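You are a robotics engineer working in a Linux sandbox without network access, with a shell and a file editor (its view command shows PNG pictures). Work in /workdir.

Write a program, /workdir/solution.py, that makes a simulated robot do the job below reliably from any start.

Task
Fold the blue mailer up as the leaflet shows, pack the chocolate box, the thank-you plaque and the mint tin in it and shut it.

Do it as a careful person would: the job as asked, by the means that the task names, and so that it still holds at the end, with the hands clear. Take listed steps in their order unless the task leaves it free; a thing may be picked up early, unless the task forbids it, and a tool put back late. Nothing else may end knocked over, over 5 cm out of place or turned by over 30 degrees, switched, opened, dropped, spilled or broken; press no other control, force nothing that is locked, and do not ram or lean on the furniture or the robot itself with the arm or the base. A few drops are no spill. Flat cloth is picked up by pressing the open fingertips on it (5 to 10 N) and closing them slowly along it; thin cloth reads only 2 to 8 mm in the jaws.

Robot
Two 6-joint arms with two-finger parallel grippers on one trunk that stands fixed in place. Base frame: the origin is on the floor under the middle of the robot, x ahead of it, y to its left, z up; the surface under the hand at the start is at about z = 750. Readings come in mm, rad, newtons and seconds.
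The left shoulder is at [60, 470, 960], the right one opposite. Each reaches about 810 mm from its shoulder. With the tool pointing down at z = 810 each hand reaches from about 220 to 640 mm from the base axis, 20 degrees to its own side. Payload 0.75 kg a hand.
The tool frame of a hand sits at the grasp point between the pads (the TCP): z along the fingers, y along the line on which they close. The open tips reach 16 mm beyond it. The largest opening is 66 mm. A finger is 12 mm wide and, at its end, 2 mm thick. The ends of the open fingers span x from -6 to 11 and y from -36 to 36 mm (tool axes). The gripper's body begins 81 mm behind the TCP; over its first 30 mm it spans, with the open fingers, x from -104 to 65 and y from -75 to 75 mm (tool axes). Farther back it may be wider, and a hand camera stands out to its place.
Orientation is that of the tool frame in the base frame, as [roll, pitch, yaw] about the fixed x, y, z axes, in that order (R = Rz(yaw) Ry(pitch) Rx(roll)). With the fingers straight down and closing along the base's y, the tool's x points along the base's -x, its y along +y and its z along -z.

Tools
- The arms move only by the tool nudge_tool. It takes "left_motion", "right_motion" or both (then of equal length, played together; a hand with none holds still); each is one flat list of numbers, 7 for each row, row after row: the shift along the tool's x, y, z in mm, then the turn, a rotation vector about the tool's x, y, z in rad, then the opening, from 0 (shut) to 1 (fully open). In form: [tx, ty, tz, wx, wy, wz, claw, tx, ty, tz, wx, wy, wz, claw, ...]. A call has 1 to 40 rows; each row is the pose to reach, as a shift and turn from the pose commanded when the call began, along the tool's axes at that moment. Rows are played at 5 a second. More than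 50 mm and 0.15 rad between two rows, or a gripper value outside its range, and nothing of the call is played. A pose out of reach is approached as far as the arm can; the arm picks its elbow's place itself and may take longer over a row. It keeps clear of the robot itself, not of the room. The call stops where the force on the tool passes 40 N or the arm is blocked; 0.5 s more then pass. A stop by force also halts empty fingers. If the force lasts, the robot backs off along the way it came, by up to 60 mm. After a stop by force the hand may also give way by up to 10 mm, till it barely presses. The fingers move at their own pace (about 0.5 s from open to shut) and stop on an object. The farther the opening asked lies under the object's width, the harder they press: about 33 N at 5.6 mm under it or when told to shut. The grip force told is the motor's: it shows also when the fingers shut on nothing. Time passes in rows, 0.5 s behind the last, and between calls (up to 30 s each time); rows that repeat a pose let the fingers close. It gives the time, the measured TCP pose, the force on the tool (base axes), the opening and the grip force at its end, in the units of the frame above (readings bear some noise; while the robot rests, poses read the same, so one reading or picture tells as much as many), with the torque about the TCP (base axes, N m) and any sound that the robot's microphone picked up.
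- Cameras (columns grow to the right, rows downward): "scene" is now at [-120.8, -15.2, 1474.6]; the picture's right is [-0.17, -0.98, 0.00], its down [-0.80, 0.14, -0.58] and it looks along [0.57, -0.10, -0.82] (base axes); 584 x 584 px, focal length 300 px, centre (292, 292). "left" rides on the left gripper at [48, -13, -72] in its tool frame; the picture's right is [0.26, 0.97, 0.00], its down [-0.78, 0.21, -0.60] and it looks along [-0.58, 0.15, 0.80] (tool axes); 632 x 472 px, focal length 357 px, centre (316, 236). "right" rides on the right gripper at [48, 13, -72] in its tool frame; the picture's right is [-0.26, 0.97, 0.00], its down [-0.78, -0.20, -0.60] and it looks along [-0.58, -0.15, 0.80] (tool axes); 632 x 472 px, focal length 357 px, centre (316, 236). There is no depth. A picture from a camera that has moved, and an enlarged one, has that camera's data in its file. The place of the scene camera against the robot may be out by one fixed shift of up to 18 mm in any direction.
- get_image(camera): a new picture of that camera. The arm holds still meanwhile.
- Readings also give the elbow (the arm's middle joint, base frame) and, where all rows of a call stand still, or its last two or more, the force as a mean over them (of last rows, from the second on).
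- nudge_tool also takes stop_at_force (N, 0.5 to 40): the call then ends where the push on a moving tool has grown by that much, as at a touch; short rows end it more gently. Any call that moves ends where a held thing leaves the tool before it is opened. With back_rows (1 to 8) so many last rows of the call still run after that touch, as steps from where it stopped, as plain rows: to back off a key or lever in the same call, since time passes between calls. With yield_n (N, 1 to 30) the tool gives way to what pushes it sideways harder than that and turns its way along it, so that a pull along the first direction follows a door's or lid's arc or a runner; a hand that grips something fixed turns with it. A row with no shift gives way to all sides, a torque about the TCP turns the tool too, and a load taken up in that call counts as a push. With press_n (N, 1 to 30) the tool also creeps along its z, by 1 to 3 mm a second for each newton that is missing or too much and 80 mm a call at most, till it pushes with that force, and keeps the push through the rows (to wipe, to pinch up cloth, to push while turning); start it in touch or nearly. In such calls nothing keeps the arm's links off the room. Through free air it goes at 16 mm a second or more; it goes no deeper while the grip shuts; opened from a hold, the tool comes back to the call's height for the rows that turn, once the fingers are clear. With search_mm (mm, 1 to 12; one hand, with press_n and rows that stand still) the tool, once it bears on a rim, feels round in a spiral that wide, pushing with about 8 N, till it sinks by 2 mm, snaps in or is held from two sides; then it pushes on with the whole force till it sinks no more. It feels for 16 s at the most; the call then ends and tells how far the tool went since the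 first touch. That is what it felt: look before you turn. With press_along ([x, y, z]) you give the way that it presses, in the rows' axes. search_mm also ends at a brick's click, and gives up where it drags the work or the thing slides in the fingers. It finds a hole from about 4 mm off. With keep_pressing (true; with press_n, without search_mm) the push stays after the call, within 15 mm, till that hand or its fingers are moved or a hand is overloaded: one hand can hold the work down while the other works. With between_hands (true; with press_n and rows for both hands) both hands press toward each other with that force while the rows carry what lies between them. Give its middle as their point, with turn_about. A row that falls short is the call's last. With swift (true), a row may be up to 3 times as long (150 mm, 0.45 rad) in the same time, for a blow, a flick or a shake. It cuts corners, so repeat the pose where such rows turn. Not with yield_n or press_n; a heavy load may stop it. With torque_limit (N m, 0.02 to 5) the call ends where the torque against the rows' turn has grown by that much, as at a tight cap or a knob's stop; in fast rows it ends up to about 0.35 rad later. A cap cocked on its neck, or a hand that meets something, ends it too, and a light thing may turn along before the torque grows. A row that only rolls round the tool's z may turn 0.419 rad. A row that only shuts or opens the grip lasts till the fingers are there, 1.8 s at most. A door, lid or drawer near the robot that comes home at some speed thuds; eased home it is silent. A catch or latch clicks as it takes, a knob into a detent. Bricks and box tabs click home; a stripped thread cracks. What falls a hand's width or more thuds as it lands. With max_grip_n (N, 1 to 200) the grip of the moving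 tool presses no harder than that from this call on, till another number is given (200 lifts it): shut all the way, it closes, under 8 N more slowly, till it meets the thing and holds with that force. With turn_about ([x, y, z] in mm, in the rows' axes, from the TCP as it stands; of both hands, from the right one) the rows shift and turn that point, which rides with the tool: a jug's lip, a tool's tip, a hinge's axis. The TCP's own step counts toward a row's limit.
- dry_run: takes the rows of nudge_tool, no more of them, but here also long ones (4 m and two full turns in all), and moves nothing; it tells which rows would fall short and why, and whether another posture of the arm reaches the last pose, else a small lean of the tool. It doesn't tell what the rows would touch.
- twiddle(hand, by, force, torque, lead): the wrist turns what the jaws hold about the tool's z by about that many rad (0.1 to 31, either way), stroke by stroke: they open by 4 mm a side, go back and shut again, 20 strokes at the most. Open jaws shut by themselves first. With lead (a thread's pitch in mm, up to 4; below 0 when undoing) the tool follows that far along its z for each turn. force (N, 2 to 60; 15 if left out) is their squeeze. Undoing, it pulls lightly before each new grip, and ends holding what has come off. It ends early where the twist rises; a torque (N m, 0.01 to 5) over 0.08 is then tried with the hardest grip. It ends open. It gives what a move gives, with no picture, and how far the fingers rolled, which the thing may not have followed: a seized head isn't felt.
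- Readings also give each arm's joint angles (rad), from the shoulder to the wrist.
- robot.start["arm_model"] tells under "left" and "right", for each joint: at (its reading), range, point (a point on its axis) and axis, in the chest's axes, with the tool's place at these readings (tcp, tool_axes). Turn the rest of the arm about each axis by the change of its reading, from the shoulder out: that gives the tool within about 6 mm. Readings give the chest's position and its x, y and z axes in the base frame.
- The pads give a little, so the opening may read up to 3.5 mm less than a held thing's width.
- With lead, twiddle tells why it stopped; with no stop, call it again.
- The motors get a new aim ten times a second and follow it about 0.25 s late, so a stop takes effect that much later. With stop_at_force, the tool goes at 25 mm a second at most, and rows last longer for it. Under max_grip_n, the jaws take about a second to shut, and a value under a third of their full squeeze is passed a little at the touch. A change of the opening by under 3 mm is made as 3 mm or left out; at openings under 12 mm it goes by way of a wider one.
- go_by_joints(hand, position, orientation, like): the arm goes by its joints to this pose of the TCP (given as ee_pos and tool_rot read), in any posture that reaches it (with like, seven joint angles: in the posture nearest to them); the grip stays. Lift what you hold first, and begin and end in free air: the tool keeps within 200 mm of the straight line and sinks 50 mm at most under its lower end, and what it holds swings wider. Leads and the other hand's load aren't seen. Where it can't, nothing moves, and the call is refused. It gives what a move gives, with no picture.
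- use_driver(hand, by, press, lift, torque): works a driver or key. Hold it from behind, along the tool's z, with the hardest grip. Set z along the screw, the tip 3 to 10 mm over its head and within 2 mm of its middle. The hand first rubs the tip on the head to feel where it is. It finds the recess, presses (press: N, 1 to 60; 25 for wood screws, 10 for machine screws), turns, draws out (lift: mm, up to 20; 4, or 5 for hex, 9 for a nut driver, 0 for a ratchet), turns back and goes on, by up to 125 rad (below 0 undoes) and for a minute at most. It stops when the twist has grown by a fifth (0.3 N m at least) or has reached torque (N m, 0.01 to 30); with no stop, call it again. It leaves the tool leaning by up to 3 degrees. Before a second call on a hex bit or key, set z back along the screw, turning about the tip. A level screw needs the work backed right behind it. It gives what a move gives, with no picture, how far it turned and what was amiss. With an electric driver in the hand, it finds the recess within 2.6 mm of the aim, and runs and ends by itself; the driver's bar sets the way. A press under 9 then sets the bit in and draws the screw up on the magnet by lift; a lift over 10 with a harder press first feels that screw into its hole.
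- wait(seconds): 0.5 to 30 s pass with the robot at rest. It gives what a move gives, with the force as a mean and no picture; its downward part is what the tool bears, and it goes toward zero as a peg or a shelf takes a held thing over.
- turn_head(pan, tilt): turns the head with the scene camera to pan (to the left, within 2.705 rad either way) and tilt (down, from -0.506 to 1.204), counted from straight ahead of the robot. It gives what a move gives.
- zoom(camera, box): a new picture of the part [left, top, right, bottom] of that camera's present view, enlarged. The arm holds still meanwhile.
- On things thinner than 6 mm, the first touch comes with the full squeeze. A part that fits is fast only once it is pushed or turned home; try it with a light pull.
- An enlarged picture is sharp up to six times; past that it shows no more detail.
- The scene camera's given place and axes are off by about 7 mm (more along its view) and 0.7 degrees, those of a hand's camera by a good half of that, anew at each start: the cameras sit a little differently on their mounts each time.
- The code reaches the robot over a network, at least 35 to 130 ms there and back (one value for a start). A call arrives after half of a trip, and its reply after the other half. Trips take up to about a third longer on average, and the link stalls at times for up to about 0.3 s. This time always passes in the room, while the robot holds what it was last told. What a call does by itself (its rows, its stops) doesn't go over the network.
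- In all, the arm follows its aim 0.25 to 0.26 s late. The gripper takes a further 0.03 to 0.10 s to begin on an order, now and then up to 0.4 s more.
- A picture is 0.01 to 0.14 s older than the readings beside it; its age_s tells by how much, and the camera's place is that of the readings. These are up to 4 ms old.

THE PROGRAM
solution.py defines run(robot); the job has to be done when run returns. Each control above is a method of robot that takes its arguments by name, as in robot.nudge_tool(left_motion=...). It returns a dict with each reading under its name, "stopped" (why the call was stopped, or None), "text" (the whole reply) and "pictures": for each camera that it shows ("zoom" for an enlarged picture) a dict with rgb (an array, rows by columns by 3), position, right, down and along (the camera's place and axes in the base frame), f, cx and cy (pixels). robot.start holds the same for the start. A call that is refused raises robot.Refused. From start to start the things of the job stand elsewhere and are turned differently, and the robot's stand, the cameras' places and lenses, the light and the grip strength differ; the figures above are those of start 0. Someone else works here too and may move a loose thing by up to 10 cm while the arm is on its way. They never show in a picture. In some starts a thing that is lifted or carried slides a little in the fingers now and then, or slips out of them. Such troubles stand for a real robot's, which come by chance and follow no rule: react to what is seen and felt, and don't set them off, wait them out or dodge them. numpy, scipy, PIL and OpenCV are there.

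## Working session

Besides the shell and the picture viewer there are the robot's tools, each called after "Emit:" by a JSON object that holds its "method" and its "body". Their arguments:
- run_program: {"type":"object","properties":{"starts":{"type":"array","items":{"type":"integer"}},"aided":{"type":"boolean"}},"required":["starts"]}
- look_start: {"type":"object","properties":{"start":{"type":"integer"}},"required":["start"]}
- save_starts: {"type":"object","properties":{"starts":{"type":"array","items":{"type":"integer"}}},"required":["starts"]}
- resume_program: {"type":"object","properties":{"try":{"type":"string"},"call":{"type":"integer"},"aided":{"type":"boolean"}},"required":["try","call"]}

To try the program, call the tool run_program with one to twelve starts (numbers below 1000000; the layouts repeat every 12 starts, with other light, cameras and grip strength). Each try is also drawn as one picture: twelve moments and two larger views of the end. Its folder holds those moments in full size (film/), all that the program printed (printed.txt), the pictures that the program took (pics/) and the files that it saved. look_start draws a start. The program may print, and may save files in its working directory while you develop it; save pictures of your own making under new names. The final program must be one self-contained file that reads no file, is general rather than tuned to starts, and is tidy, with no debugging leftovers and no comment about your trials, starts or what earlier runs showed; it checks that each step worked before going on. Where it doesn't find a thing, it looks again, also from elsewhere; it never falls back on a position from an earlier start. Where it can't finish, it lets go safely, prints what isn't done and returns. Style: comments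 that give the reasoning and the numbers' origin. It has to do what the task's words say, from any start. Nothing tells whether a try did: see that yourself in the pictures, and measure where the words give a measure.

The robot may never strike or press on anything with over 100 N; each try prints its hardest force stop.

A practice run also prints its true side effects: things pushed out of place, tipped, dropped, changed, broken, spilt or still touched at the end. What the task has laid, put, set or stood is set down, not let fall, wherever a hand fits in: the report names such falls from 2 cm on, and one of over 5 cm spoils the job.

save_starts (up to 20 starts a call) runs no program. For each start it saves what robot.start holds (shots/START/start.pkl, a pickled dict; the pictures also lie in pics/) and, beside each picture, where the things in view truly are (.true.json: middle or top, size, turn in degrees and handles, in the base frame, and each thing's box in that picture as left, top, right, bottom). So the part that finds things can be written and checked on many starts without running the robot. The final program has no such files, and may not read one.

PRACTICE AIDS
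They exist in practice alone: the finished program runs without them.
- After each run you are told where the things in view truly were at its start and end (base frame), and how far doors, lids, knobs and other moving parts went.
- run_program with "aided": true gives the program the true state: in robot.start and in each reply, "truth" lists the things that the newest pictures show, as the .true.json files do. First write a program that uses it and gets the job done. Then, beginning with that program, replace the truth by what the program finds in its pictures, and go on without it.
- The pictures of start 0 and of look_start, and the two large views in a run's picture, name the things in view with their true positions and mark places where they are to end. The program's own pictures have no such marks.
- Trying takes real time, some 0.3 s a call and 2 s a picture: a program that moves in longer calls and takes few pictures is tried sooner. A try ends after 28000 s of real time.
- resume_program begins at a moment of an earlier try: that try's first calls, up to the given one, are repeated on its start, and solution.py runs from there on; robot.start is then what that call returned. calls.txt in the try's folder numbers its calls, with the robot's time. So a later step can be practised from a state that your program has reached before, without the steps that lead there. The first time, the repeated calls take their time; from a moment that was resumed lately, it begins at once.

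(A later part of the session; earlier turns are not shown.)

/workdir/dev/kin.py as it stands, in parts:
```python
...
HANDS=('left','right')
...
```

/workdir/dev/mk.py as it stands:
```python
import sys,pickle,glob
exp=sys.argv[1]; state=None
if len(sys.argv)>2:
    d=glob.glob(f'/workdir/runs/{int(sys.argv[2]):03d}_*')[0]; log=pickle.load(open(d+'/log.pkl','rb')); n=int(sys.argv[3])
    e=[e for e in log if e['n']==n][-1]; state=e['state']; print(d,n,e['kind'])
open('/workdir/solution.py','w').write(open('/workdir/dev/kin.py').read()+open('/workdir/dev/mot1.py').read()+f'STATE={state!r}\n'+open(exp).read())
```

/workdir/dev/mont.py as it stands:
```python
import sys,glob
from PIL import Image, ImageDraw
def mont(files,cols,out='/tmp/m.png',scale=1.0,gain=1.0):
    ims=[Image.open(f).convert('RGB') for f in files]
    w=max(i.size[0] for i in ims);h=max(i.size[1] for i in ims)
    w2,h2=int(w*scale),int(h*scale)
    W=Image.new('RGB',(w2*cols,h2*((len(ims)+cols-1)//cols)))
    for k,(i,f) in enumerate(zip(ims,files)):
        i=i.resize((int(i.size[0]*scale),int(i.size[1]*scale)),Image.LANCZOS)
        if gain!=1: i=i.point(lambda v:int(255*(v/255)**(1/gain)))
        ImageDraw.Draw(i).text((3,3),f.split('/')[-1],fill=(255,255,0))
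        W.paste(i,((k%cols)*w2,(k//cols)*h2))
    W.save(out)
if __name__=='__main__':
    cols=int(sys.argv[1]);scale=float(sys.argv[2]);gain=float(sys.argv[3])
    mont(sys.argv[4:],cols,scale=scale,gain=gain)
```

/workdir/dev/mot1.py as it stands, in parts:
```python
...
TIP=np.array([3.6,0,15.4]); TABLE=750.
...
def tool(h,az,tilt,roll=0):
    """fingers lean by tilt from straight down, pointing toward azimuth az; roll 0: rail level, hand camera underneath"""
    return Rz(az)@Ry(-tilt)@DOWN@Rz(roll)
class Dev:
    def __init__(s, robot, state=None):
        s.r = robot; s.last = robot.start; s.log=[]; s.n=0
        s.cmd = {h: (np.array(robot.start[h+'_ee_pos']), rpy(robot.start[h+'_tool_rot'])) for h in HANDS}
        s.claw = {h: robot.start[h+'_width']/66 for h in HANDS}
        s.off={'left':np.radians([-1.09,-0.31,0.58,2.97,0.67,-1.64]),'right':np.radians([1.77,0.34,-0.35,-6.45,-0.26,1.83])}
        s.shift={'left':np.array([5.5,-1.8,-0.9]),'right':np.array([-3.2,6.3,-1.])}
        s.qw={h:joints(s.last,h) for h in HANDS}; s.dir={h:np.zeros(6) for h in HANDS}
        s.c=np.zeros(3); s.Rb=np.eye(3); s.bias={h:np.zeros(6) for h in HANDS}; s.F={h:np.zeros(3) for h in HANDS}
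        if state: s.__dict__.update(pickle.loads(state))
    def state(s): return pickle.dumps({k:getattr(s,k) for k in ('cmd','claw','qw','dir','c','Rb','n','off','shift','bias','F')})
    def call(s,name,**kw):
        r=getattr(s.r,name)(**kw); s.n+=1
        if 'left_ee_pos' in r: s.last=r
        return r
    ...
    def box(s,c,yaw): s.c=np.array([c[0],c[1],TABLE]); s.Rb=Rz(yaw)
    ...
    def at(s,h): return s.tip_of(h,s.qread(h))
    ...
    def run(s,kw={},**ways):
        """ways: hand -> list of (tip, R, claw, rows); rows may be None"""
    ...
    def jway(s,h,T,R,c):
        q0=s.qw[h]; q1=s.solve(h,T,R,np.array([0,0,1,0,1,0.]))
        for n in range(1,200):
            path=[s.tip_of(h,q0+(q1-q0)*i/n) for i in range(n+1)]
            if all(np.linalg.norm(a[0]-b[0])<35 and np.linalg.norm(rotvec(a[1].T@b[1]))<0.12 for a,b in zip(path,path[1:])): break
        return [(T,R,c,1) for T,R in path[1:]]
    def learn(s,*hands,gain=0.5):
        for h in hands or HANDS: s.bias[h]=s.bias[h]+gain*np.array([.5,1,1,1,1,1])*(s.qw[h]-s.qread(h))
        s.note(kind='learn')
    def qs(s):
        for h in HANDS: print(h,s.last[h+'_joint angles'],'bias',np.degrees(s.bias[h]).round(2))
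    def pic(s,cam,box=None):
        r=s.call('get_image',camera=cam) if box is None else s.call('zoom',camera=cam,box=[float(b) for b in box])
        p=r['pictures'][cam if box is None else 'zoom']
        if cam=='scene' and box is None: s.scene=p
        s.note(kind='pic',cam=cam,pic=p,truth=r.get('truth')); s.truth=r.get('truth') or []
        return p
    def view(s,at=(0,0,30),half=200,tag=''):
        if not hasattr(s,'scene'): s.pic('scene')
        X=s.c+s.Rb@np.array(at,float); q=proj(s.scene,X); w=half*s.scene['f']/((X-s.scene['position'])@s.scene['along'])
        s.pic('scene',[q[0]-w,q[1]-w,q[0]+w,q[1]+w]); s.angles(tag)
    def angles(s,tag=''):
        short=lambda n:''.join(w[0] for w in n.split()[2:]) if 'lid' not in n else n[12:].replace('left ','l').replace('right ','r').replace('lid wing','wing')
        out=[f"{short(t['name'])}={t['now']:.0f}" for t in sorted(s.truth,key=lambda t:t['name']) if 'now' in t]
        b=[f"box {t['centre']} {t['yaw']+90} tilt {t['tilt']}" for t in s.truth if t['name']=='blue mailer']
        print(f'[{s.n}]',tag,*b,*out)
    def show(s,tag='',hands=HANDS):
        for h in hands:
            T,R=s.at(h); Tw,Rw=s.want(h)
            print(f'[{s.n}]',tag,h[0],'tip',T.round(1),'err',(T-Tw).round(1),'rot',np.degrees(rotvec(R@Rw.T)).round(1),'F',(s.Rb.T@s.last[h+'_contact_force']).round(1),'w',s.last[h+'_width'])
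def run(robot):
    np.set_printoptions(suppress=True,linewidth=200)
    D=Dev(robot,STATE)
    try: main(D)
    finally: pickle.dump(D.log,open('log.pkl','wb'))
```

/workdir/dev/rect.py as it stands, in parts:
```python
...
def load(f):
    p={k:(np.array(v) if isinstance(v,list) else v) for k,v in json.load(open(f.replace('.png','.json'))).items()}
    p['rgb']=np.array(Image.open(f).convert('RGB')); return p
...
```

View /workdir/start0/pics/000_scene.png

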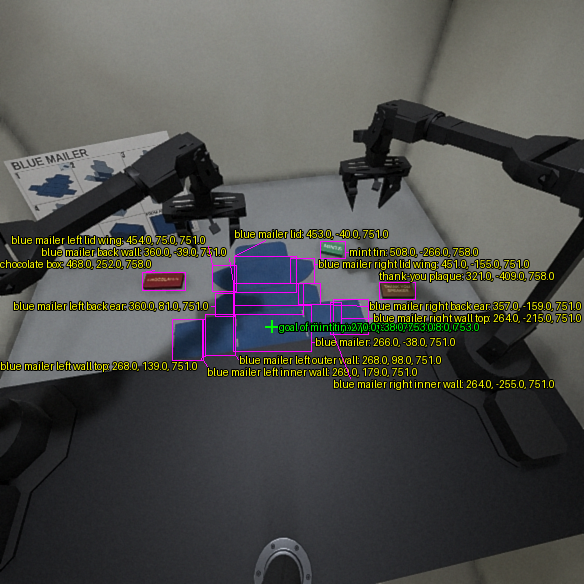

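```bash
cd /workdir; cat runs/012_start2/printed.txt | cut -c1-330; ls runs/012_start2/pics runs/012_start2; python3 -c "
import json;d=json.load(open('shots/2/pics/000_scene.true.json'));
for t in (d if isinstance(d,list) else d['things']): print(t)" | cut -c1-420
```

```text
[15]  l tip [ 87.6 157.   40.8] err [-0.4 -3.   0.8] rot [-0.6  0.3 -0. ] F [ 1.1 -0.   2.4] w 0.0
[15]  r tip [ -1.5 -60.1  39.2] err [-1.5 -0.1 -0.8] rot [-0.2  0.1  0.1] F [-5.6 -5.3 -0.3] w 0.0
[16]  l tip [ 86.7 159.6  15.4] err [-1.3 -0.4  0.4] rot [ 0.1  0.3 -0.1] F [-4.5  3.3  3.6] w 0.0
[16]  r tip [ -1.9 -59.9  15.6] err [-1.9  0.1  0.6] rot [-0.2  0.1  0.2] F [0.7 0.5 3. ] w 0.0
left [0.473, 0.604, 0.0, 1.878, 1.307, 0.473, -0.356] bias [ 0.06  0.13 -0.01 -0.11 -0.28  0.47]
right [0.826, 0.649, 0.0, 1.58, 0.152, 0.714, -0.183] bias [-0.17 -0.12 -0.11  0.74 -0.14 -0.63]
[17] down l tip [ 88.1 156.1   0.7] err [ 0.1  0.1 -0.3] rot [-0.1  0.   0.2] F [-7.4  6.1  8.6] w 0.0
[17] down r tip [ -2.7 -62.5   3.6] err [-2.7 -2.5 -0.4] rot [-0.7  0.5  0.3] F [-5.3 -5.3 21.5] w 0.0
[18] poke l tip [ 88.3 147.    0.8] err [ 0.3  0.  -0.2] rot [-0.1 -0.   0.4] F [-6.7 10.5  4.8] w 0.0
[20]  box [384.0, -17.0, 751.0] 5.0 tilt 0 bw=0 fw=0 lbe=-0 liw=-0 lwing=0 low=0 lwt=0 rbe=0 rfe=0 row=0 rwt=0
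[21] 20 l tip [ 75.3 130.8  17.9] err [-12.7 -12.9  -1.2] rot [-0.4  0.9 -1.2] F [ 0.5 -0.4 -5.9] w 0.0
[22]  box [385.0, -17.0, 751.0] 5.0 tilt 0 bw=0 fw=0 lbe=-0 liw=-0 lwing=0 low=0 lwt=0 rbe=0 rfe=0 row=0 rwt=0
[23] 50 l tip [ 75.3 119.9  34.7] err [-12.7  -8.5  -6.5] rot [-0.2  0.8 -1.2] F [-1.   1.2 -5.1] w 0.0
[24]  box [385.0, -17.0, 751.0] 5.0 tilt 0 bw=0 fw=0 lbe=-0 liw=-0 lwing=0 low=0 lwt=0 rbe=0 rfe=0 row=0 rwt=0
[26]  box [385.0, -17.0, 751.0] 5.0 tilt 0 bw=0 fw=0 lbe=-0 liw=-0 lwing=0 low=0 lwt=0 rbe=0 rfe=0 row=0 rwt=0
[28]  box [385.0, -17.0, 751.0] 5.0 tilt 0 bw=0 fw=0 lbe=-0 liw=-0 lwing=0 low=0 lwt=0 rbe=0 rfe=0 row=0 rwt=0
[30]  box [385.0, -17.0, 751.0] 5.0 tilt 0 bw=0 fw=0 lbe=-0 liw=-0 lwing=0 low=0 lwt=0 rbe=0 rfe=0 row=0 rwt=0
[32]  box [385.0, -17.0, 751.0] 5.0 tilt 0 bw=0 fw=0 lbe=-0 lwing=0 low=0 lwt=0 lid=-0 rbe=0 rfe=0 row=0 rwt=0
[34]  box [385.0, -17.0, 751.0] 5.0 tilt 0 bw=0 fw=0 lbe=-0 liw=-0 lwing=0 low=0 lwt=0 rbe=0 rfe=0 row=0 rwt=0
[36]  box [385.0, -16.0, 751.0] 5.0 tilt 0 bw=0 fw=0 lbe=-0 liw=-0 lwing=0 low=0 lwt=0 rbe=0 rfe=0 row=0 rwt=0
runs/012_start2:
calls.txt
film
film.png
log.pkl
pics
printed.txt
solution.py

runs/012_start2/pics:
018_zoom.json
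018_zoom.png
024_scene.json
024_scene.png
025_zoom.json
025_zoom.png
027_zoom.json
027_zoom.png
029_zoom.json
029_zoom.png
031_zoom.json
031_zoom.png
034_zoom.json
034_zoom.png
036_zoom.json
036_zoom.png
038_zoom.json
038_zoom.png
041_zoom.json
041_zoom.png
044_zoom.json
044_zoom.png
{'name': 'blue mailer', 'centre': [346.0, -65.0, 751.0], 'size': [196.0, 113.0, 3.0], 'yaw': -74.0, 'tilt': 0, 'foot_top_z': [750.0, 753.0], 'box': [281, 322, 353, 367]}
{'name': 'chocolate box', 'centre': [434.0, 375.0, 758.0], 'size': [110.0, 50.0, 17.0], 'yaw': -63.0, 'tilt': 0, 'foot_top_z': [750.0, 767.0], 'box': [162, 304, 200, 328]}
{'name': 'blue mailer inside', 'top': [350.0, -64.0, 753.0], 'size': [152.0, 86.0], 'yaw': -74.0}
{'name': 'thank-you plaque', 'centre': [287.0, -351.0, 758.0], 'size': [90.0, 52.0, 16.0], 'yaw': -83.0, 'tilt': 0, 'foot_top_z': [750.0, 766.0], 'box': [397, 351, 436, 372]}
{'name': 'mint tin', 'centre': [449.0, -361.0, 758.0], 'size': [70.0, 45.0, 16.0], 'yaw': -79.0, 'tilt': 0, 'foot_top_z': [750.0, 766.0], 'box': [392, 309, 419, 325]}
{'name': 'blue mailer left outer wall', 'centre': [309.0, 66.0, 751.0], 'moves': 'turns', 'axis': [0.96, 0.27, 0.0], 'pivot': [319.0, 29.0, 751.0], 'now': -0.0, 'shut_open': [90.0, 0.0], 'box': [256, 334, 289, 373]}
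{'name': 'blue mailer left back ear', 'centre': [402.0, 76.0, 751.0], 'handles': [[393.0, 93.0, 751.0]], 'moves': 'turns', 'axis': [0.96, 0.27, 0.0], 'pivot': [411.0, 52.0, 751.0], 'now': 0.0, 'shut_open': [90.0, 0.0], 'box': [262, 316, 281, 337]}
{'name': 'blue mailer right inner wall', 'centre': [405.0, -274.0, 751.0], 'handles': [[413.0, -302.0, 751.0]], 'moves': 'turns', 'axis': [-0.96, -0.27, 0.0], 'pivot': [395.0, -238.0, 751.0], 'now': 0.0, 'shut_open': [90.0, 0.0], 'box': [363, 314, 399, 345]}
{'name': 'blue mailer left wall top', 'centre': [297.0, 105.0, 751.0], 'moves': 'turns', 'axis': [0.96, 0.27, 0.0], 'pivot': [298.0, 102.0, 751.0], 'now': 0.0, 'shut_open': [90.0, 0.0], 'box': [255, 340, 263, 373]}
{'name': 'blue mailer back wall', 'centre': [436.0, -39.0, 751.0], 'moves': 'turns', 'axis': [0.27, -0.96, 0.0], 'pivot': [400.0, -50.0, 751.0], 'now': -0.0, 'shut_open': [90.0, 0.0], 'box': [277, 305, 339, 334]}
{'name': 'blue mailer right wall top', 'centre': [394.0, -235.0, 751.0], 'moves': 'turns', 'axis': [-0.96, -0.27, 0.0], 'pivot': [393.0, -232.0, 751.0], 'now': 0.0, 'shut_open': [90.0, 0.0], 'box': [362, 318, 378, 345]}
{'name': 'blue mailer left inner wall', 'centre': [286.0, 144.0, 751.0], 'handles': [[278.0, 172.0, 751.0]], 'moves': 'turns', 'axis': [0.96, 0.27, 0.0], 'pivot': [296.0, 108.0, 751.0], 'now': 0.0, 'shut_open': [90.0, 0.0], 'box': [230, 341, 261, 378]}
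{'name': 'blue mailer left front ear', 'centre': [224.0, 25.0, 751.0], 'handles': [[222.0, 45.0, 751.0]], 'moves': 'turns', 'axis': [0.96, 0.27, 0.0], 'pivot': [229.0, 0.0, 751.0], 'now': -0.0, 'shut_open': [90.0, 0.0], 'box': [273, 367, 295, 383]}
{'name': 'blue mailer left lid wing', 'centre': [493.0, 96.0, 751.0], 'handles': [[495.0, 128.0, 751.0]], 'moves': 'turns', 'axis': [0.96, 0.27, 0.0], 'pivot': [500.0, 69.0, 751.0], 'now': 0.0, 'shut_open': [90.0, 0.0], 'box': [255, 293, 279, 315]}
{'name': 'blue mailer front wall', 'centre': [256.0, -91.0, 751.0], 'moves': 'turns', 'axis': [-0.27, 0.96, 0.0], 'pivot': [291.0, -81.0, 751.0], 'now': -0.0, 'shut_open': [90.0, 0.0], 'box': [290, 352, 363, 384]}
{'name': 'blue mailer right outer wall', 'centre': [383.0, -196.0, 751.0], 'moves': 'turns', 'axis': [-0.96, -0.27, 0.0], 'pivot': [373.0, -160.0, 751.0], 'now': -0.0, 'shut_open': [90.0, 0.0], 'box': [340, 317, 377, 352]}
```

```bash
cd /workdir; python3 - <<'E'
s=open('dev/mot1.py').read()
s=s.replace("s.c=np.zeros(3); s.Rb","s.tip={h:TIP.copy() for h in HANDS}; s.c=np.zeros(3); s.Rb")
s=s.replace("'bias','F')}","'bias','F','tip')}")
s=s.replace("R@TIP","R@s.tip[h]")
open('dev/mot1.py','w').write(s)
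E
cat > /tmp/e.py <<'E'
def main(D):
    D.box([383,-16],5.5)
    D.tip['left']=np.array([3.6,33.,15.4])
    RL=tool('left',-90,20,-90); RR=tool('right',50,12)
    E=251.5
    D.run(left=D.jway('left',[0,E+10,40],RL,1),right=[([0,-40,40],RR,0)]); D.learn()
    D.run(left=[([0,E+10,15],RL,1)],right=[([0,-40,15],RR,0)]); D.show(); D.learn(); D.qs()
    D.run(left=[([0,E+7,0],RL,1,3,[0,0,-1])],right=[([0,-40,3],RR,0,3,[0,0,-10])]); D.show('down')
    D.pic('left')
    D.run(left=[([0,E,0],RL,1,4,[0,-6,-1])]); D.show('poke',['left'])
    D.pic('left'); D.angles()
    for z in (3,6,10,15,25,35):
        D.run(left=[([0,E-z*z/140,z],RL,1,1,[0,-6,1])]); D.show(z,['left'])
        D.pic('left'); D.angles()
    D.view([0,180,20],120)
E
python3 dev/mk.py /tmp/e.py 9 14
```

```text
/workdir/runs/009_start2 14 pic
```

Emit:
{"method": "resume_program", "body": {"try": "runs/009_start2", "call": 14, "aided": true}}

```text
start 2: the program ran to its end; ended at 28 s after 20 calls; force stops 0; side effects: gift box is still touched; gift box left inner is still touched; picture: runs/013_start2/film.png
truly, at the start (base frame, mm): blue mailer middle [346.0, -65.0, 751.0], turned -74.0 degrees; chocolate box middle [434.0, 375.0, 758.0], turned -63.0 degrees; blue mailer inside top [350.0, -64.0, 753.0], turned -74.0 degrees; thank-you plaque middle [287.0, -351.0, 758.0], turned -83.0 degrees; mint tin middle [449.0, -361.0, 758.0], turned -79.0 degrees; blue mailer left outer wall middle [309.0, 66.0, 751.0], turned to -0.0 degrees (shut 90.0, open 0.0); blue mailer left back ear middle [402.0, 76.0, 751.0], turned to 0.0 degrees (shut 90.0, open 0.0); blue mailer right inner wall middle [405.0, -274.0, 751.0], turned to 0.0 degrees (shut 90.0, open 0.0); blue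 mailer left wall top middle [297.0, 105.0, 751.0], turned to 0.0 degrees (shut 90.0, open 0.0); blue mailer back wall middle [436.0, -39.0, 751.0], turned to -0.0 degrees (shut 90.0, open 0.0); blue mailer right wall top middle [394.0, -235.0, 751.0], turned to 0.0 degrees (shut 90.0, open 0.0); blue mailer left inner wall middle [286.0, 144.0, 751.0], turned to 0.0 degrees (shut 90.0, open 0.0); blue mailer left front ear middle [224.0, 25.0, 751.0], turned to -0.0 degrees (shut 90.0, open 0.0); blue mailer left lid wing middle [493.0, 96.0, 751.0], turned to 0.0 degrees (shut 90.0, open 0.0); blue mailer front wall middle [256.0, -91.0, 751.0], turned to -0.0 degrees (shut 90.0, open 0.0); blue mailer right outer wall middle [383.0, -196.0, 751.0], turned to -0.0 degrees (shut 90.0, open 0.0)
truly, at the end (base frame, mm): blue mailer middle [382.0, -17.0, 751.0], turned -84.0 degrees; chocolate box middle [434.0, 375.0, 758.0], turned -63.0 degrees; blue mailer inside top [386.0, -17.0, 753.0], turned -84.0 degrees; thank-you plaque middle [287.0, -351.0, 758.0], turned -83.0 degrees; mint tin middle [449.0, -361.0, 758.0], turned -79.0 degrees; blue mailer left inner wall middle [359.0, 194.0, 769.0], turned to 14.0 degrees (shut 90.0, open 0.0); blue mailer left wall top middle [363.0, 158.0, 752.0], turned to 12.3 degrees (shut 90.0, open 0.0); blue mailer right outer wall middle [396.0, -153.0, 752.0], turned to 0.1 degrees (shut 90.0, open 0.0); blue mailer left outer wall middle [367.0, 118.0, 751.0], turned to -0.0 degrees (shut 90.0, open 0.0); blue mailer front wall middle [288.0, -28.0, 752.0], turned to 0.1 degrees (shut 90.0, open 0.0); blue mailer back wall middle [475.0, -7.0, 752.0], turned to 0.0 degrees (shut 90.0, open 0.0); blue mailer right front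 ear middle [303.0, -147.0, 752.0], turned to 0.0 degrees (shut 90.0, open 0.0); blue mailer right back ear middle [487.0, -127.0, 752.0], turned to 0.0 degrees (shut 90.0, open 0.0); blue mailer right wall top middle [401.0, -193.0, 752.0], turned to 0.4 degrees (shut 90.0, open 0.0); blue mailer left back ear middle [461.0, 112.0, 752.0], turned to 0.0 degrees (shut 90.0, open 0.0); blue mailer left front ear middle [277.0, 92.0, 752.0], turned to 0.0 degrees (shut 90.0, open 0.0)
truly, parts that move: blue mailer left outer wall turns from 90 (shut) to 0 (open) degrees: -0 at the start, -0 to 2.2 on the way, -0 at the end; blue mailer left back ear turns from 90 (shut) to 0 (open) degrees: 0 at the start, 0 to 0 on the way, 0 at the end; blue mailer right inner wall turns from 90 (shut) to 0 (open) degrees: 0 at the start, 0 to 0 on the way, -0 at the end; blue mailer left wall top turns from 90 (shut) to 0 (open) degrees: 0 at the start, 0 to 12.3 on the way, 12.3 at the end; blue mailer back wall turns from 90 (shut) to 0 (open) degrees: -0 at the start, -0 to -0 on the way, 0 at the end; blue mailer right wall top turns from 90 (shut) to 0 (open) degrees: 0 at the start, 0 to 0.4 on the way, 0.4 at the end; blue mailer left inner wall turns from 90 (shut) to 0 (open) degrees: 0 at the start, 0 to 14 on the way, 14 at the end; blue mailer left front ear turns from 90 (shut) to 0 (open) degrees: -0 at the start, -0 to -0 on the way, 0 at the end
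[16]  l tip [  0.5 260.5  16.9] err [ 0.5 -1.   1.9] rot [-0.3  0.1  0.3] F [0.6 0.  2.9] w 66.0
[16]  r tip [  0.3 -41.7  15.7] err [ 0.3 -1.7  0.7] rot [-0.2  0.1 -0. ] F [0.7 0.3 3. ] w 0.0
left [0.534, 0.367, 0.0, 2.117, 0.654, 0.499, 0.117] bias [-0.06  0.22 -0.05  0.66 -0.23 -0.23]
right [0.852, 0.693, 0.0, 1.494, 0.134, 0.756, -0.133] bias [-0.03 -0.23  0.1   0.91 -0.28 -0.58]
[17] down l tip [ -1.1 259.4   0.5] err [-1.1  0.9  0.5] rot [-0.1  0.4  0.5] F [-5.9  6.8 11.8] w 66.0
[17] down r tip [ -1.1 -43.9   3.6] err [-1.1 -3.9  0.6] rot [-0.8  0.3  0.1] F [-8.2 -8.3 21.8] w 0.0
[19] poke l tip [ -1.5 251.3   0.7] err [-1.5 -0.2  0.7] rot [-0.5  0.6  0.7] F [-5.6 17.2 10.2] w 66.0
[20]  box [381.0, -17.0, 751.0] 6.0 tilt 0 bw=0 fw=0 lbe=0 lfe=0 liw=-0 low=0 lwt=0 rbe=0 rfe=0 row=0 rwt=0
[21] 3 l tip [ -1.5 251.3   1.3] err [-1.5 -0.1 -1.7] rot [-0.3  0.7  1. ] F [-0.8 13.2 -3.3] w 66.0
[22]  box [381.0, -17.0, 751.0] 6.0 tilt 0 bw=0 fw=0 lbe=0 lfe=0 liw=-0 low=0 lwt=0 rbe=0 rfe=0 row=0 rwt=0
[23] 6 l tip [ -1.4 251.3   3.1] err [-1.4  0.1 -2.9] rot [-0.4  0.8  0.8] F [ 0.2 12.  -6.3] w 66.0
[24]  box [381.0, -17.0, 751.0] 6.0 tilt 0 bw=0 fw=0 lbe=0 lfe=0 liw=-0 low=1 lwt=0 rbe=0 rfe=0 row=0 rwt=0
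[25] 10 l tip [ -1.5 251.4   6.6] err [-1.5  0.6 -3.4] rot [-0.4  1.   1.1] F [-1.1 12.1 -5.6] w 66.0
[26]  box [381.0, -17.0, 751.0] 6.0 tilt 0 bw=0 fw=0 lbe=0 lfe=0 liw=-0 low=2 lwt=0 rbe=0 rfe=0 row=0 rwt=0
[27] 15 l tip [ -1.4 250.6  11.3] err [-1.4  0.7 -3.7] rot [-0.3  1.2  1.5] F [-0.8 10.7 -6. ] w 66.0
[28]  box [382.0, -17.0, 751.0] 6.0 tilt 0 bw=0 fw=0 lbe=0 lfe=0 liw=4 low=-0 lwt=4 rbe=0 rfe=0 row=0 rwt=0
[29] 25 l tip [ -1.2 248.6  22. ] err [-1.2  1.6 -3. ] rot [-0.5  1.   1.9] F [-2.  12.8 -3.7] w 66.0
[30]  box [382.0, -17.0, 751.0] 6.0 tilt 0 bw=0 fw=0 lbe=0 lfe=0 liw=9 low=-0 lwt=8 rbe=0 rfe=0 row=0 rwt=0
[31] 35 l tip [ -0.9 244.1  33.9] err [-0.9  1.3 -1.1] rot [-0.5  0.9  2. ] F [-2.8 12.9 -1.4] w 66.0
[32]  box [382.0, -17.0, 751.0] 6.0 tilt 0 bw=0 fw=0 lbe=0 lfe=0 liw=14 low=-0 lwt=12 rbe=0 rfe=0 row=0 rwt=0
[34]  box [382.0, -17.0, 751.0] 6.0 tilt 0 bw=0 fw=0 lbe=0 lfe=0 liw=14 low=-0 lwt=12 rbe=0 rfe=0 row=0 rwt=0
```

```bash
cd /workdir; ls runs/013_start2/pics/*.png | xargs -n1 basename | tr '\n' ' '; f=($(ls runs/013_start2/pics/*left.png)); z=($(ls runs/013_start2/pics/*zoom.png)); python3 dev/mont.py 2 0.8 1.5 ${f[1]} ${f[4]} ${f[-1]} ${z[-1]}
```

```text
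018_zoom.png 023_left.png 025_left.png 027_left.png 029_left.png 031_left.png 034_left.png 036_left.png 038_left.png 039_scene.png 040_zoom.png 
```

View /tmp/m.png

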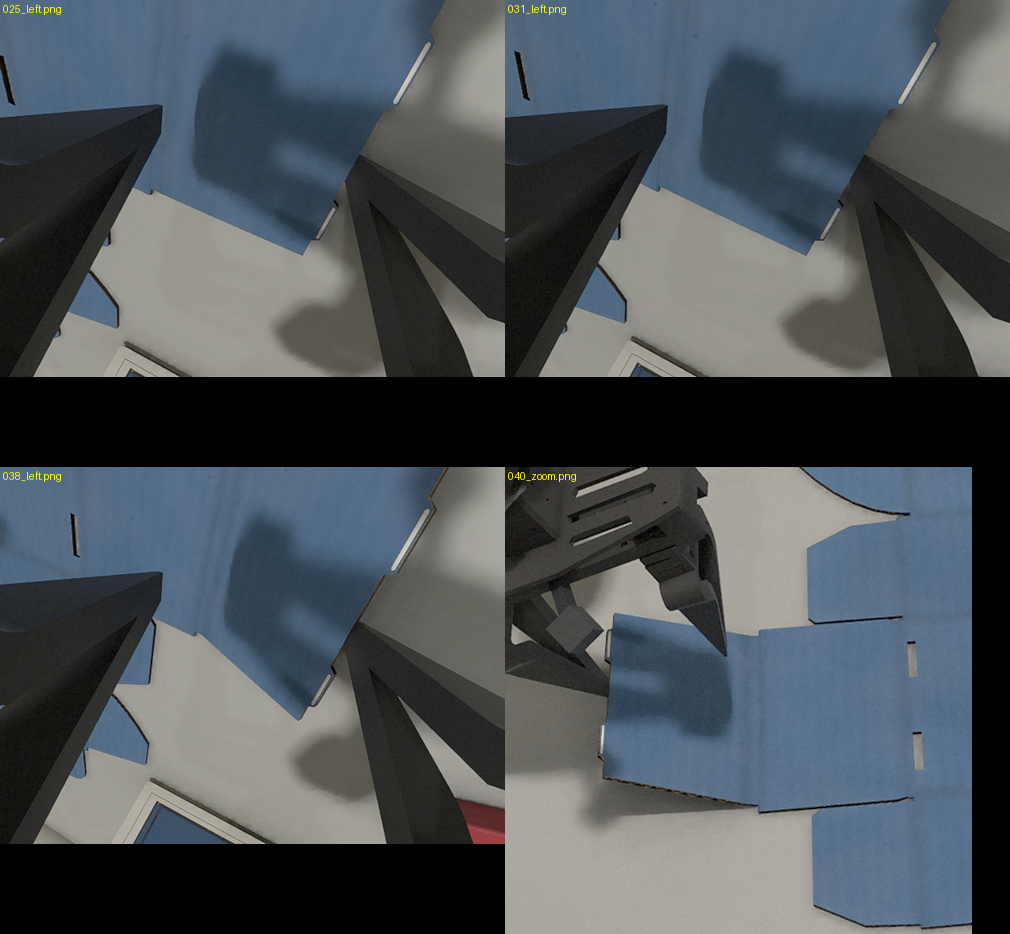

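```bash
cd /workdir; cat > /tmp/e.py <<'E'
def main(D):
    D.box([382,-17],6)
    D.tip['left']=np.array([3.6,33.,15.4])
    RL=tool('left',-90,20,-90); RR=tool('right',50,12)
    U=88; E=146.5; H=94.9
    def ang(tag):
        D.pic('scene',[250,250,330,330]) if 0 else D.view([U,120,20],90) if 0 else D.pic('left')
        print(D.n,tag,[(t['name'][12:],t['now']) for t in D.truth if 'now' in t and abs(t['now'])>0.5],[t['centre'] for t in D.truth if t['name']=='blue mailer'], D.at('left')[0].round(1))
    D.run(left=D.jway('left',[U,E+10,40],RL,1),right=[([0,-40,40],RR,0)]); D.learn()
    D.run(left=[([U,E+10,15],RL,1)],right=[([0,-40,15],RR,0)]); D.learn()
    D.run(left=[([U,E+7,0],RL,1,3,[0,0,-1])],right=[([0,-40,3],RR,0,3,[0,0,-10])])
    D.run(left=[([U,E,0],RL,1,4,[0,-6,-1])]); D.show('poke',['left'])
    def arc(a,r,Fr=0,Ft=0,n=1):
        a=np.radians(a); e=np.array([0,np.cos(a),np.sin(a)]); t=np.array([0,-np.sin(a),np.cos(a)])
        return (np.array([U,H,1.0])+r*e,RL,1,n,-Fr*e+Ft*t)
    D.run(left=[arc(a,51.6,6,1) for a in (4,8,12,16,20,25,30)]); ang(30)
    D.run(left=[arc(a,51.6,4,1) for a in (35,40,45,50)]); ang(50)
    D.run(left=[arc(a,51.6,3,1) for a in (55,60,65,70)]); ang(70)
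    back=[([U,E+10,55],RL,1)]
    D.run(left=[arc(70,62,n=2)]+back); ang('free')
    D.call('wait',seconds=20); ang('20 s')
    D.run(left=[arc(5,60,n=3),arc(10,40,n=3)]+[arc(a,40,0,1) for a in range(20,91,10)]); ang(90)
    D.run(left=[arc(a,40) for a in (70,50)]+back); ang('free')
    D.run(left=[arc(30,40,n=3)]+[arc(a,40,0,1) for a in range(40,121,10)]); ang(120)
    D.run(left=[arc(a,40) for a in (100,80,60)]+back); ang('free')
    D.call('wait',seconds=30); ang('30 s')
    D.view([U,120,20],90)
E
python3 dev/mk.py /tmp/e.py 9 14
```

```text
/workdir/runs/009_start2 14 pic
```

Emit:
{"method": "resume_program", "body": {"try": "runs/009_start2", "call": 14, "aided": true}}

```text
start 2: the program ran to its end; ended at 90 s after 26 calls; force stops 0; side effects: gift box is still touched; picture: runs/014_start2/film.png
truly, at the start (base frame, mm): blue mailer middle [346.0, -65.0, 751.0], turned -74.0 degrees; chocolate box middle [434.0, 375.0, 758.0], turned -63.0 degrees; blue mailer inside top [350.0, -64.0, 753.0], turned -74.0 degrees; thank-you plaque middle [287.0, -351.0, 758.0], turned -83.0 degrees; mint tin middle [449.0, -361.0, 758.0], turned -79.0 degrees; blue mailer left outer wall middle [309.0, 66.0, 751.0], turned to -0.0 degrees (shut 90.0, open 0.0); blue mailer left back ear middle [402.0, 76.0, 751.0], turned to 0.0 degrees (shut 90.0, open 0.0); blue mailer right inner wall middle [405.0, -274.0, 751.0], turned to 0.0 degrees (shut 90.0, open 0.0); blue mailer left wall top middle [297.0, 105.0, 751.0], turned to 0.0 degrees (shut 90.0, open 0.0); blue mailer back wall middle [436.0, -39.0, 751.0], turned to -0.0 degrees (shut 90.0, open 0.0); blue mailer right wall top middle [394.0, -235.0, 751.0], turned to 0.0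 degrees (shut 90.0, open 0.0); blue mailer left inner wall middle [286.0, 144.0, 751.0], turned to 0.0 degrees (shut 90.0, open 0.0); blue mailer left front ear middle [224.0, 25.0, 751.0], turned to -0.0 degrees (shut 90.0, open 0.0); blue mailer left lid wing middle [493.0, 96.0, 751.0], turned to 0.0 degrees (shut 90.0, open 0.0); blue mailer front wall middle [256.0, -91.0, 751.0], turned to -0.0 degrees (shut 90.0, open 0.0); blue mailer right outer wall middle [383.0, -196.0, 751.0], turned to -0.0 degrees (shut 90.0, open 0.0)
truly, at the end (base frame, mm): blue mailer middle [383.0, -17.0, 751.0], turned -84.0 degrees; chocolate box middle [434.0, 375.0, 758.0], turned -63.0 degrees; blue mailer inside top [387.0, -16.0, 753.0], turned -84.0 degrees; thank-you plaque middle [287.0, -351.0, 758.0], turned -83.0 degrees; mint tin middle [449.0, -361.0, 758.0], turned -79.0 degrees; blue mailer left back ear middle [465.0, 99.0, 774.0], turned to 61.2 degrees (shut 90.0, open 0.0); blue mailer right outer wall middle [397.0, -152.0, 751.0], turned to 0.0 degrees (shut 90.0, open 0.0); blue mailer front wall middle [290.0, -26.0, 752.0], turned to 0.0 degrees (shut 90.0, open 0.0); blue mailer back wall middle [477.0, -8.0, 751.0], turned to 0.0 degrees (shut 90.0, open 0.0); blue mailer left outer wall middle [370.0, 119.0, 752.0], turned to 0.1 degrees (shut 90.0, open 0.0); blue mailer right front ear middle [303.0, -145.0, 752.0], turned to 0.0 degrees (shut 90.0, open 0.0); blue mailer right back ear middle [487.0, -127.0, 752.0], turned to 0.0 degrees (shut 90.0, open 0.0); blue mailer left lid wing middle [557.0, 116.0, 752.0], turned to 0.0 degrees (shut 90.0, open 0.0); blue mailer left wall top middle [366.0, 159.0, 752.0], turned to 0.2 degrees (shut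 90.0, open 0.0); blue mailer right wall top middle [400.0, -193.0, 752.0], turned to 0.4 degrees (shut 90.0, open 0.0); blue mailer left inner wall middle [363.0, 199.0, 752.0], turned to -0.0 degrees (shut 90.0, open 0.0)
truly, parts that move: blue mailer left outer wall turns from 90 (shut) to 0 (open) degrees: -0 at the start, -0 to 0.1 on the way, 0.1 at the end; blue mailer left back ear turns from 90 (shut) to 0 (open) degrees: 0 at the start, 0 to 122.9 on the way, 61.2 at the end; blue mailer right inner wall turns from 90 (shut) to 0 (open) degrees: 0 at the start, 0 to 0 on the way, -0 at the end; blue mailer left wall top turns from 90 (shut) to 0 (open) degrees: 0 at the start, 0 to 0.3 on the way, 0.2 at the end; blue mailer back wall turns from 90 (shut) to 0 (open) degrees: -0 at the start, -0 to -0 on the way, 0 at the end; blue mailer right wall top turns from 90 (shut) to 0 (open) degrees: 0 at the start, 0 to 0.4 on the way, 0.4 at the end; blue mailer left inner wall turns from 90 (shut) to 0 (open) degrees: 0 at the start, 0 to 0 on the way, -0 at the end; blue mailer left front ear turns from 90 (shut) to 0 (open) degrees: -0 at the start, -0 to -0 on the way, 0 at the end
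[18] poke l tip [ 87.6 145.5   1. ] err [-0.4 -1.   1. ] rot [-0.8  0.7  1.1] F [-8.1 17.3  4.3] w 66.0
20 30 [('left back ear', 20.6)] [[382.0, -18.0, 751.0]] [ 88.9 142.1  19.4]
22 50 [('left back ear', 41.1)] [[383.0, -18.0, 751.0]] [ 89.4 132.6  35.4]
24 70 [('left back ear', 67.8)] [[383.0, -18.0, 751.0]] [ 89.6 113.1  49.4]
26 free [('left back ear', 31.0)] [[383.0, -18.0, 751.0]] [ 88.2 155.4  49.1]
28 20 s [('left back ear', 31.0)] [[383.0, -17.0, 751.0]] [ 87.3 156.1  51.8]
30 90 [('left back ear', 91.7)] [[383.0, -17.0, 751.0]] [86.5 94.  38.6]
32 free [('left back ear', 44.2)] [[383.0, -17.0, 751.0]] [ 86.4 155.7  49.5]
34 120 [('left back ear', 122.9)] [[383.0, -17.0, 751.0]] [87.3 74.6 33.7]
36 free [('left back ear', 61.2)] [[383.0, -17.0, 751.0]] [ 88.5 157.5  47.8]
38 30 s [('left back ear', 61.2)] [[383.0, -17.0, 751.0]] [ 87.8 157.6  51.7]
[40]  box [383.0, -17.0, 751.0] 6.0 tilt 0 bw=0 fw=0 lbe=61 liw=-0 lwing=0 low=0 lwt=0 rbe=0 rfe=0 row=0 rwt=0
```

```bash
cd /workdir; cat >> dev/mot1.py <<'E'
def short(n): return ''.join(w[0] for w in n.split()[2:]) if 'lid' not in n else n[12:].replace('left ','l').replace('right ','r').replace('lid wing','wing')
def ang(D,tag='',cam='left',hands=('left',)):
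    D.pic(cam)
    print(D.n,tag,' '.join(f"{short(t['name'])}={t['now']:.0f}" for t in sorted(D.truth,key=lambda t:t['name']) if 'now' in t and abs(t['now'])>0.5),*[(t['centre'],t['yaw']+90,t['tilt']) for t in D.truth if t['name']=='blue mailer'], *[D.at(h)[0].round(1) for h in hands])
E
cat > /tmp/e.py <<'E'
def main(D):
    RL=tool('left',-90,20,-90); RR=tool('right',50,12)
    U=88; E=146.5; H=94.9
    def arc(a,r,Fr=0,Ft=0,n=1):
        a=np.radians(a); e=np.array([0,np.cos(a),np.sin(a)]); t=np.array([0,-np.sin(a),np.cos(a)])
        return (np.array([U,H,1.4])+r*e-1.4*t,RL,1,n,-Fr*e+Ft*t)
    back=[([U,E+10,55],RL,1)]
    D.run(right=[([0,-40,40],RR,0),([-20,-70,40],RR,0),([-20,-70,3],RR,0,3,[0,0,-8])])
    D.run(left=[arc(40,38,n=3)]+[arc(a,38,0,1) for a in range(50,151,10)]); ang(D,150)
    D.run(left=[arc(a,38) for a in (130,110,90,70)]+back); ang(D,'free')
    D.run(left=[arc(50,38,n=3)]+[arc(a,38,0,1) for a in range(60,171,10)]); ang(D,170)
    D.run(left=[arc(177,38,0,4,2)]); ang(D,177)
    D.run(left=[arc(a,38) for a in (160,140,120,100,80)]+back); ang(D,'free')
    D.view([U,120,20],90)
E
python3 dev/mk.py /tmp/e.py 14 40
```

```text
/workdir/runs/014_start2 40 pic
```

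Emit:
{"method": "resume_program", "body": {"try": "runs/014_start2", "call": 40, "aided": true}}

```text
start 2: the program ran to its end; ended at 104 s after 13 calls; force stops 0; side effects: gift box is still touched; picture: runs/015_start2/film.png
truly, at the start (base frame, mm): blue mailer middle [346.0, -65.0, 751.0], turned -74.0 degrees; chocolate box middle [434.0, 375.0, 758.0], turned -63.0 degrees; blue mailer inside top [350.0, -64.0, 753.0], turned -74.0 degrees; thank-you plaque middle [287.0, -351.0, 758.0], turned -83.0 degrees; mint tin middle [449.0, -361.0, 758.0], turned -79.0 degrees; blue mailer left outer wall middle [309.0, 66.0, 751.0], turned to -0.0 degrees (shut 90.0, open 0.0); blue mailer left back ear middle [402.0, 76.0, 751.0], turned to 0.0 degrees (shut 90.0, open 0.0); blue mailer right inner wall middle [405.0, -274.0, 751.0], turned to 0.0 degrees (shut 90.0, open 0.0); blue mailer left wall top middle [297.0, 105.0, 751.0], turned to 0.0 degrees (shut 90.0, open 0.0); blue mailer back wall middle [436.0, -39.0, 751.0], turned to -0.0 degrees (shut 90.0, open 0.0); blue mailer right wall top middle [394.0, -235.0, 751.0], turned to 0.0 degrees (shut 90.0, open 0.0); blue mailer left inner wall middle [286.0, 144.0, 751.0], turned to 0.0 degrees (shut 90.0, open 0.0); blue mailer left front ear middle [224.0, 25.0, 751.0], turned to -0.0 degrees (shut 90.0, open 0.0); blue mailer left lid wing middle [493.0, 96.0, 751.0], turned to 0.0 degrees (shut 90.0, open 0.0); blue mailer front wall middle [256.0, -91.0, 751.0], turned to -0.0 degrees (shut 90.0, open 0.0); blue mailer right outer wall middle [383.0, -196.0, 751.0], turned to -0.0 degrees (shut 90.0, open 0.0)
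truly, at the end (base frame, mm): blue mailer middle [385.0, -15.0, 751.0], turned -85.0 degrees; chocolate box middle [434.0, 375.0, 758.0], turned -63.0 degrees; blue mailer inside top [389.0, -15.0, 753.0], turned -85.0 degrees; thank-you plaque middle [287.0, -351.0, 758.0], turned -83.0 degrees; mint tin middle [449.0, -361.0, 758.0], turned -79.0 degrees; blue mailer left back ear middle [468.0, 86.0, 777.0], turned to 93.6 degrees (shut 90.0, open 0.0); blue mailer right outer wall middle [398.0, -151.0, 751.0], turned to 0.0 degrees (shut 90.0, open 0.0); blue mailer right front ear middle [304.0, -144.0, 752.0], turned to 0.0 degrees (shut 90.0, open 0.0); blue mailer front wall middle [292.0, -24.0, 752.0], turned to 0.0 degrees (shut 90.0, open 0.0); blue mailer right wall top middle [401.0, -191.0, 752.0], turned to 0.3 degrees (shut 90.0, open 0.0); blue mailer left outer wall middle [372.0, 120.0, 752.0], turned to 0.1 degrees (shut 90.0, open 0.0); blue mailer left wall top middle [368.0, 161.0, 752.0], turned to 0.2 degrees (shut 90.0, open 0.0); blue mailer right back ear middle [488.0, -126.0, 752.0], turned to 0.0 degrees (shut 90.0, open 0.0); blue mailer left lid wing middle [559.0, 116.0, 752.0], turned to 0.1 degrees (shut 90.0, open 0.0); blue mailer back wall middle [479.0, -7.0, 752.0], turned to -0.0 degrees (shut 90.0, open 0.0); blue mailer left inner wall middle [365.0, 201.0, 752.0], turned to -0.0 degrees (shut 90.0, open 0.0)
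truly, parts that move: blue mailer left outer wall turns from 90 (shut) to 0 (open) degrees: -0 at the start, -0 to 0.1 on the way, 0.1 at the end; blue mailer left back ear turns from 90 (shut) to 0 (open) degrees: 0 at the start, 0 to 172 on the way, 93.6 at the end; blue mailer right inner wall turns from 90 (shut) to 0 (open) degrees: 0 at the start, 0 to 0 on the way, -0 at the end; blue mailer left wall top turns from 90 (shut) to 0 (open) degrees: 0 at the start, 0 to 0.3 on the way, 0.2 at the end; blue mailer back wall turns from 90 (shut) to 0 (open) degrees: -0 at the start, -0 to -0 on the way, -0 at the end; blue mailer right wall top turns from 90 (shut) to 0 (open) degrees: 0 at the start, 0 to 0.4 on the way, 0.3 at the end; blue mailer left inner wall turns from 90 (shut) to 0 (open) degrees: 0 at the start, 0 to 0 on the way, -0 at the end; blue mailer left front ear turns from 90 (shut) to 0 (open) degrees: -0 at the start, -0 to -0 on the way, 0 at the end
43 150 lbe=154 ([384.0, -16.0, 751.0], 6.0, 0) [87.4 63.8 18.6]
45 free lbe=78 ([384.0, -16.0, 751.0], 6.0, 0) [ 88.2 157.2  49.8]
47 170 lbe=172 ([384.0, -15.0, 751.0], 6.0, 0) [88.5 58.6  8.8]
49 177 lbe=172 ([385.0, -15.0, 751.0], 5.0, 0) [89.6 57.9  8.5]
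51 free lbe=94 ([385.0, -15.0, 751.0], 5.0, 0) [ 87.6 159.   50.6]
[53]  box [385.0, -15.0, 751.0] 5.0 tilt 0 bw=-0 fw=0 lbe=94 liw=-0 lwing=0 low=0 lwt=0 rbe=0 rfe=0 row=0 rwt=0
```

```bash
cd /workdir; cat > /tmp/e.py <<'E'
def main(D):
    D.box([385,-15],5)
    RL=tool('left',-90,20,-90); RR=tool('right',50,12)
    U=88; E=146.5; H=94.9
    def arc(a,r,Fr=0,Ft=0,n=1,off=1.4):
        a=np.radians(a); e=np.array([0,np.cos(a),np.sin(a)]); t=np.array([0,-np.sin(a),np.cos(a)])
        return (np.array([U,H,1.4])+r*e-off*t,RL,1,n,-Fr*e+Ft*t)
    back=[([U,E+10,55],RL,1)]
    for r,F,wait in ((38,4,8),(38,12,1),(20,12,1)):
        D.run(left=[arc(60,r,n=3)]+[arc(a,r,0,1) for a in range(70,171,10)]+[arc(174,r,0,F,2)]); D.call('wait',seconds=wait); ang(D,f'press {r} {F} {wait}')
        D.run(left=[arc(a,38) for a in (170,160,140,120,100,80,60)]+back); ang(D,'free')
    up=[([U,E+10,75],RL,1),([U,60,75],RL,1),([U,60,35],RL,1)]
    for to in (60,30,5):
        D.run(left=up+[arc(a,42,0,0,off=-4) for a in np.linspace(130,to,12)]); ang(D,f'open {to}')
        D.run(left=[arc(a,42,off=-4) for a in np.linspace(to,130,8)]+up[::-1][1:]); ang(D,'free')
E
python3 dev/mk.py /tmp/e.py 15 53
```

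```text
/workdir/runs/015_start2 53 pic
```

Emit:
{"method": "resume_program", "body": {"try": "runs/015_start2", "call": 53, "aided": true}}

```text
start 2: the program ran to its end; ended at 159 s after 27 calls; force stops 0; side effects: gift box is still touched; picture: runs/016_start2/film.png
truly, at the start (base frame, mm): blue mailer middle [346.0, -65.0, 751.0], turned -74.0 degrees; chocolate box middle [434.0, 375.0, 758.0], turned -63.0 degrees; blue mailer inside top [350.0, -64.0, 753.0], turned -74.0 degrees; thank-you plaque middle [287.0, -351.0, 758.0], turned -83.0 degrees; mint tin middle [449.0, -361.0, 758.0], turned -79.0 degrees; blue mailer left outer wall middle [309.0, 66.0, 751.0], turned to -0.0 degrees (shut 90.0, open 0.0); blue mailer left back ear middle [402.0, 76.0, 751.0], turned to 0.0 degrees (shut 90.0, open 0.0); blue mailer right inner wall middle [405.0, -274.0, 751.0], turned to 0.0 degrees (shut 90.0, open 0.0); blue mailer left wall top middle [297.0, 105.0, 751.0], turned to 0.0 degrees (shut 90.0, open 0.0); blue mailer back wall middle [436.0, -39.0, 751.0], turned to -0.0 degrees (shut 90.0, open 0.0); blue mailer right wall top middle [394.0, -235.0, 751.0], turned to 0.0 degrees (shut 90.0, open 0.0); blue mailer left inner wall middle [286.0, 144.0, 751.0], turned to 0.0 degrees (shut 90.0, open 0.0); blue mailer left front ear middle [224.0, 25.0, 751.0], turned to -0.0 degrees (shut 90.0, open 0.0); blue mailer left lid wing middle [493.0, 96.0, 751.0], turned to 0.0 degrees (shut 90.0, open 0.0); blue mailer front wall middle [256.0, -91.0, 751.0], turned to -0.0 degrees (shut 90.0, open 0.0); blue mailer right outer wall middle [383.0, -196.0, 751.0], turned to -0.0 degrees (shut 90.0, open 0.0)
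truly, at the end (base frame, mm): blue mailer middle [389.0, -15.0, 751.0], turned -86.0 degrees; chocolate box middle [434.0, 375.0, 758.0], turned -63.0 degrees; blue mailer inside top [393.0, -15.0, 753.0], turned -86.0 degrees; thank-you plaque middle [287.0, -351.0, 758.0], turned -83.0 degrees; mint tin middle [449.0, -361.0, 758.0], turned -79.0 degrees; blue mailer right outer wall middle [398.0, -151.0, 752.0], turned to 0.0 degrees (shut 90.0, open 0.0); blue mailer left back ear middle [473.0, 106.0, 767.0], turned to 37.5 degrees (shut 90.0, open 0.0); blue mailer right front ear middle [304.0, -141.0, 752.0], turned to 0.0 degrees (shut 90.0, open 0.0); blue mailer front wall middle [295.0, -21.0, 752.0], turned to 0.0 degrees (shut 90.0, open 0.0); blue mailer right wall top middle [401.0, -191.0, 752.0], turned to 0.3 degrees (shut 90.0, open 0.0); blue mailer right back ear middle [489.0, -129.0, 752.0], turned to 0.1 degrees (shut 90.0, open 0.0); blue mailer left outer wall middle [379.0, 121.0, 752.0], turned to 0.0 degrees (shut 90.0, open 0.0); blue mailer left wall top middle [377.0, 161.0, 752.0], turned to 0.1 degrees (shut 90.0, open 0.0); blue mailer left lid wing middle [566.0, 112.0, 752.0], turned to 0.1 degrees (shut 90.0, open 0.0); blue mailer back wall middle [483.0, -9.0, 752.0], turned to -0.0 degrees (shut 90.0, open 0.0); blue mailer right inner wall middle [403.0, -232.0, 752.0], turned to -0.0 degrees (shut 90.0, open 0.0)
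truly, parts that move: blue mailer left outer wall turns from 90 (shut) to 0 (open) degrees: -0 at the start, -0 to 0.2 on the way, 0 at the end; blue mailer left back ear turns from 90 (shut) to 0 (open) degrees: 0 at the start, 0 to 172 on the way, 37.5 at the end; blue mailer right inner wall turns from 90 (shut) to 0 (open) degrees: 0 at the start, 0 to 0 on the way, -0 at the end; blue mailer left wall top turns from 90 (shut) to 0 (open) degrees: 0 at the start, 0 to 0.2 on the way, 0.1 at the end; blue mailer back wall turns from 90 (shut) to 0 (open) degrees: -0 at the start, -0 to -0 on the way, -0 at the end; blue mailer right wall top turns from 90 (shut) to 0 (open) degrees: 0 at the start, 0 to 0.4 on the way, 0.3 at the end; blue mailer left inner wall turns from 90 (shut) to 0 (open) degrees: 0 at the start, 0 to 0 on the way, -0 at the end; blue mailer left front ear turns from 90 (shut) to 0 (open) degrees: -0 at the start, -0 to -0 on the way, -0 at the end
56 press 38 4 8 lbe=172 ([386.0, -15.0, 751.0], 5.0, 0) [89.2 56.9  8.6]
58 free lbe=103 ([386.0, -15.0, 751.0], 5.0, 0) [ 87.4 156.4  48.3]
61 press 38 12 1 lbe=172 ([386.0, -15.0, 751.0], 5.0, 0) [88.4 58.4  7.9]
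63 free lbe=104 ([386.0, -15.0, 751.0], 5.0, 0) [ 89.5 156.2  49.5]
66 press 20 12 1 lbe=172 ([386.0, -15.0, 751.0], 5.0, 0) [87.7 76.   5.5]
68 free lbe=104 ([388.0, -15.0, 751.0], 4.0, 0) [ 89.4 156.4  49. ]
70 open 60 lbe=52 ([388.0, -15.0, 751.0], 4.0, 0) [ 85.8 111.2  32.9]
72 free lbe=82 ([388.0, -15.0, 751.0], 4.0, 0) [ 89.2 155.7  69.7]
74 open 30 lbe=23 ([389.0, -15.0, 751.0], 4.0, 0) [ 85.4 128.6  20.4]
76 free lbe=54 ([389.0, -15.0, 751.0], 4.0, 0) [ 87.3 156.7  69.2]
78 open 5 lbe=6 ([389.0, -15.0, 751.0], 4.0, 0) [ 86.1 133.7   8.8]
80 free lbe=38 ([389.0, -15.0, 751.0], 4.0, 0) [ 88.3 157.2  70.5]
```

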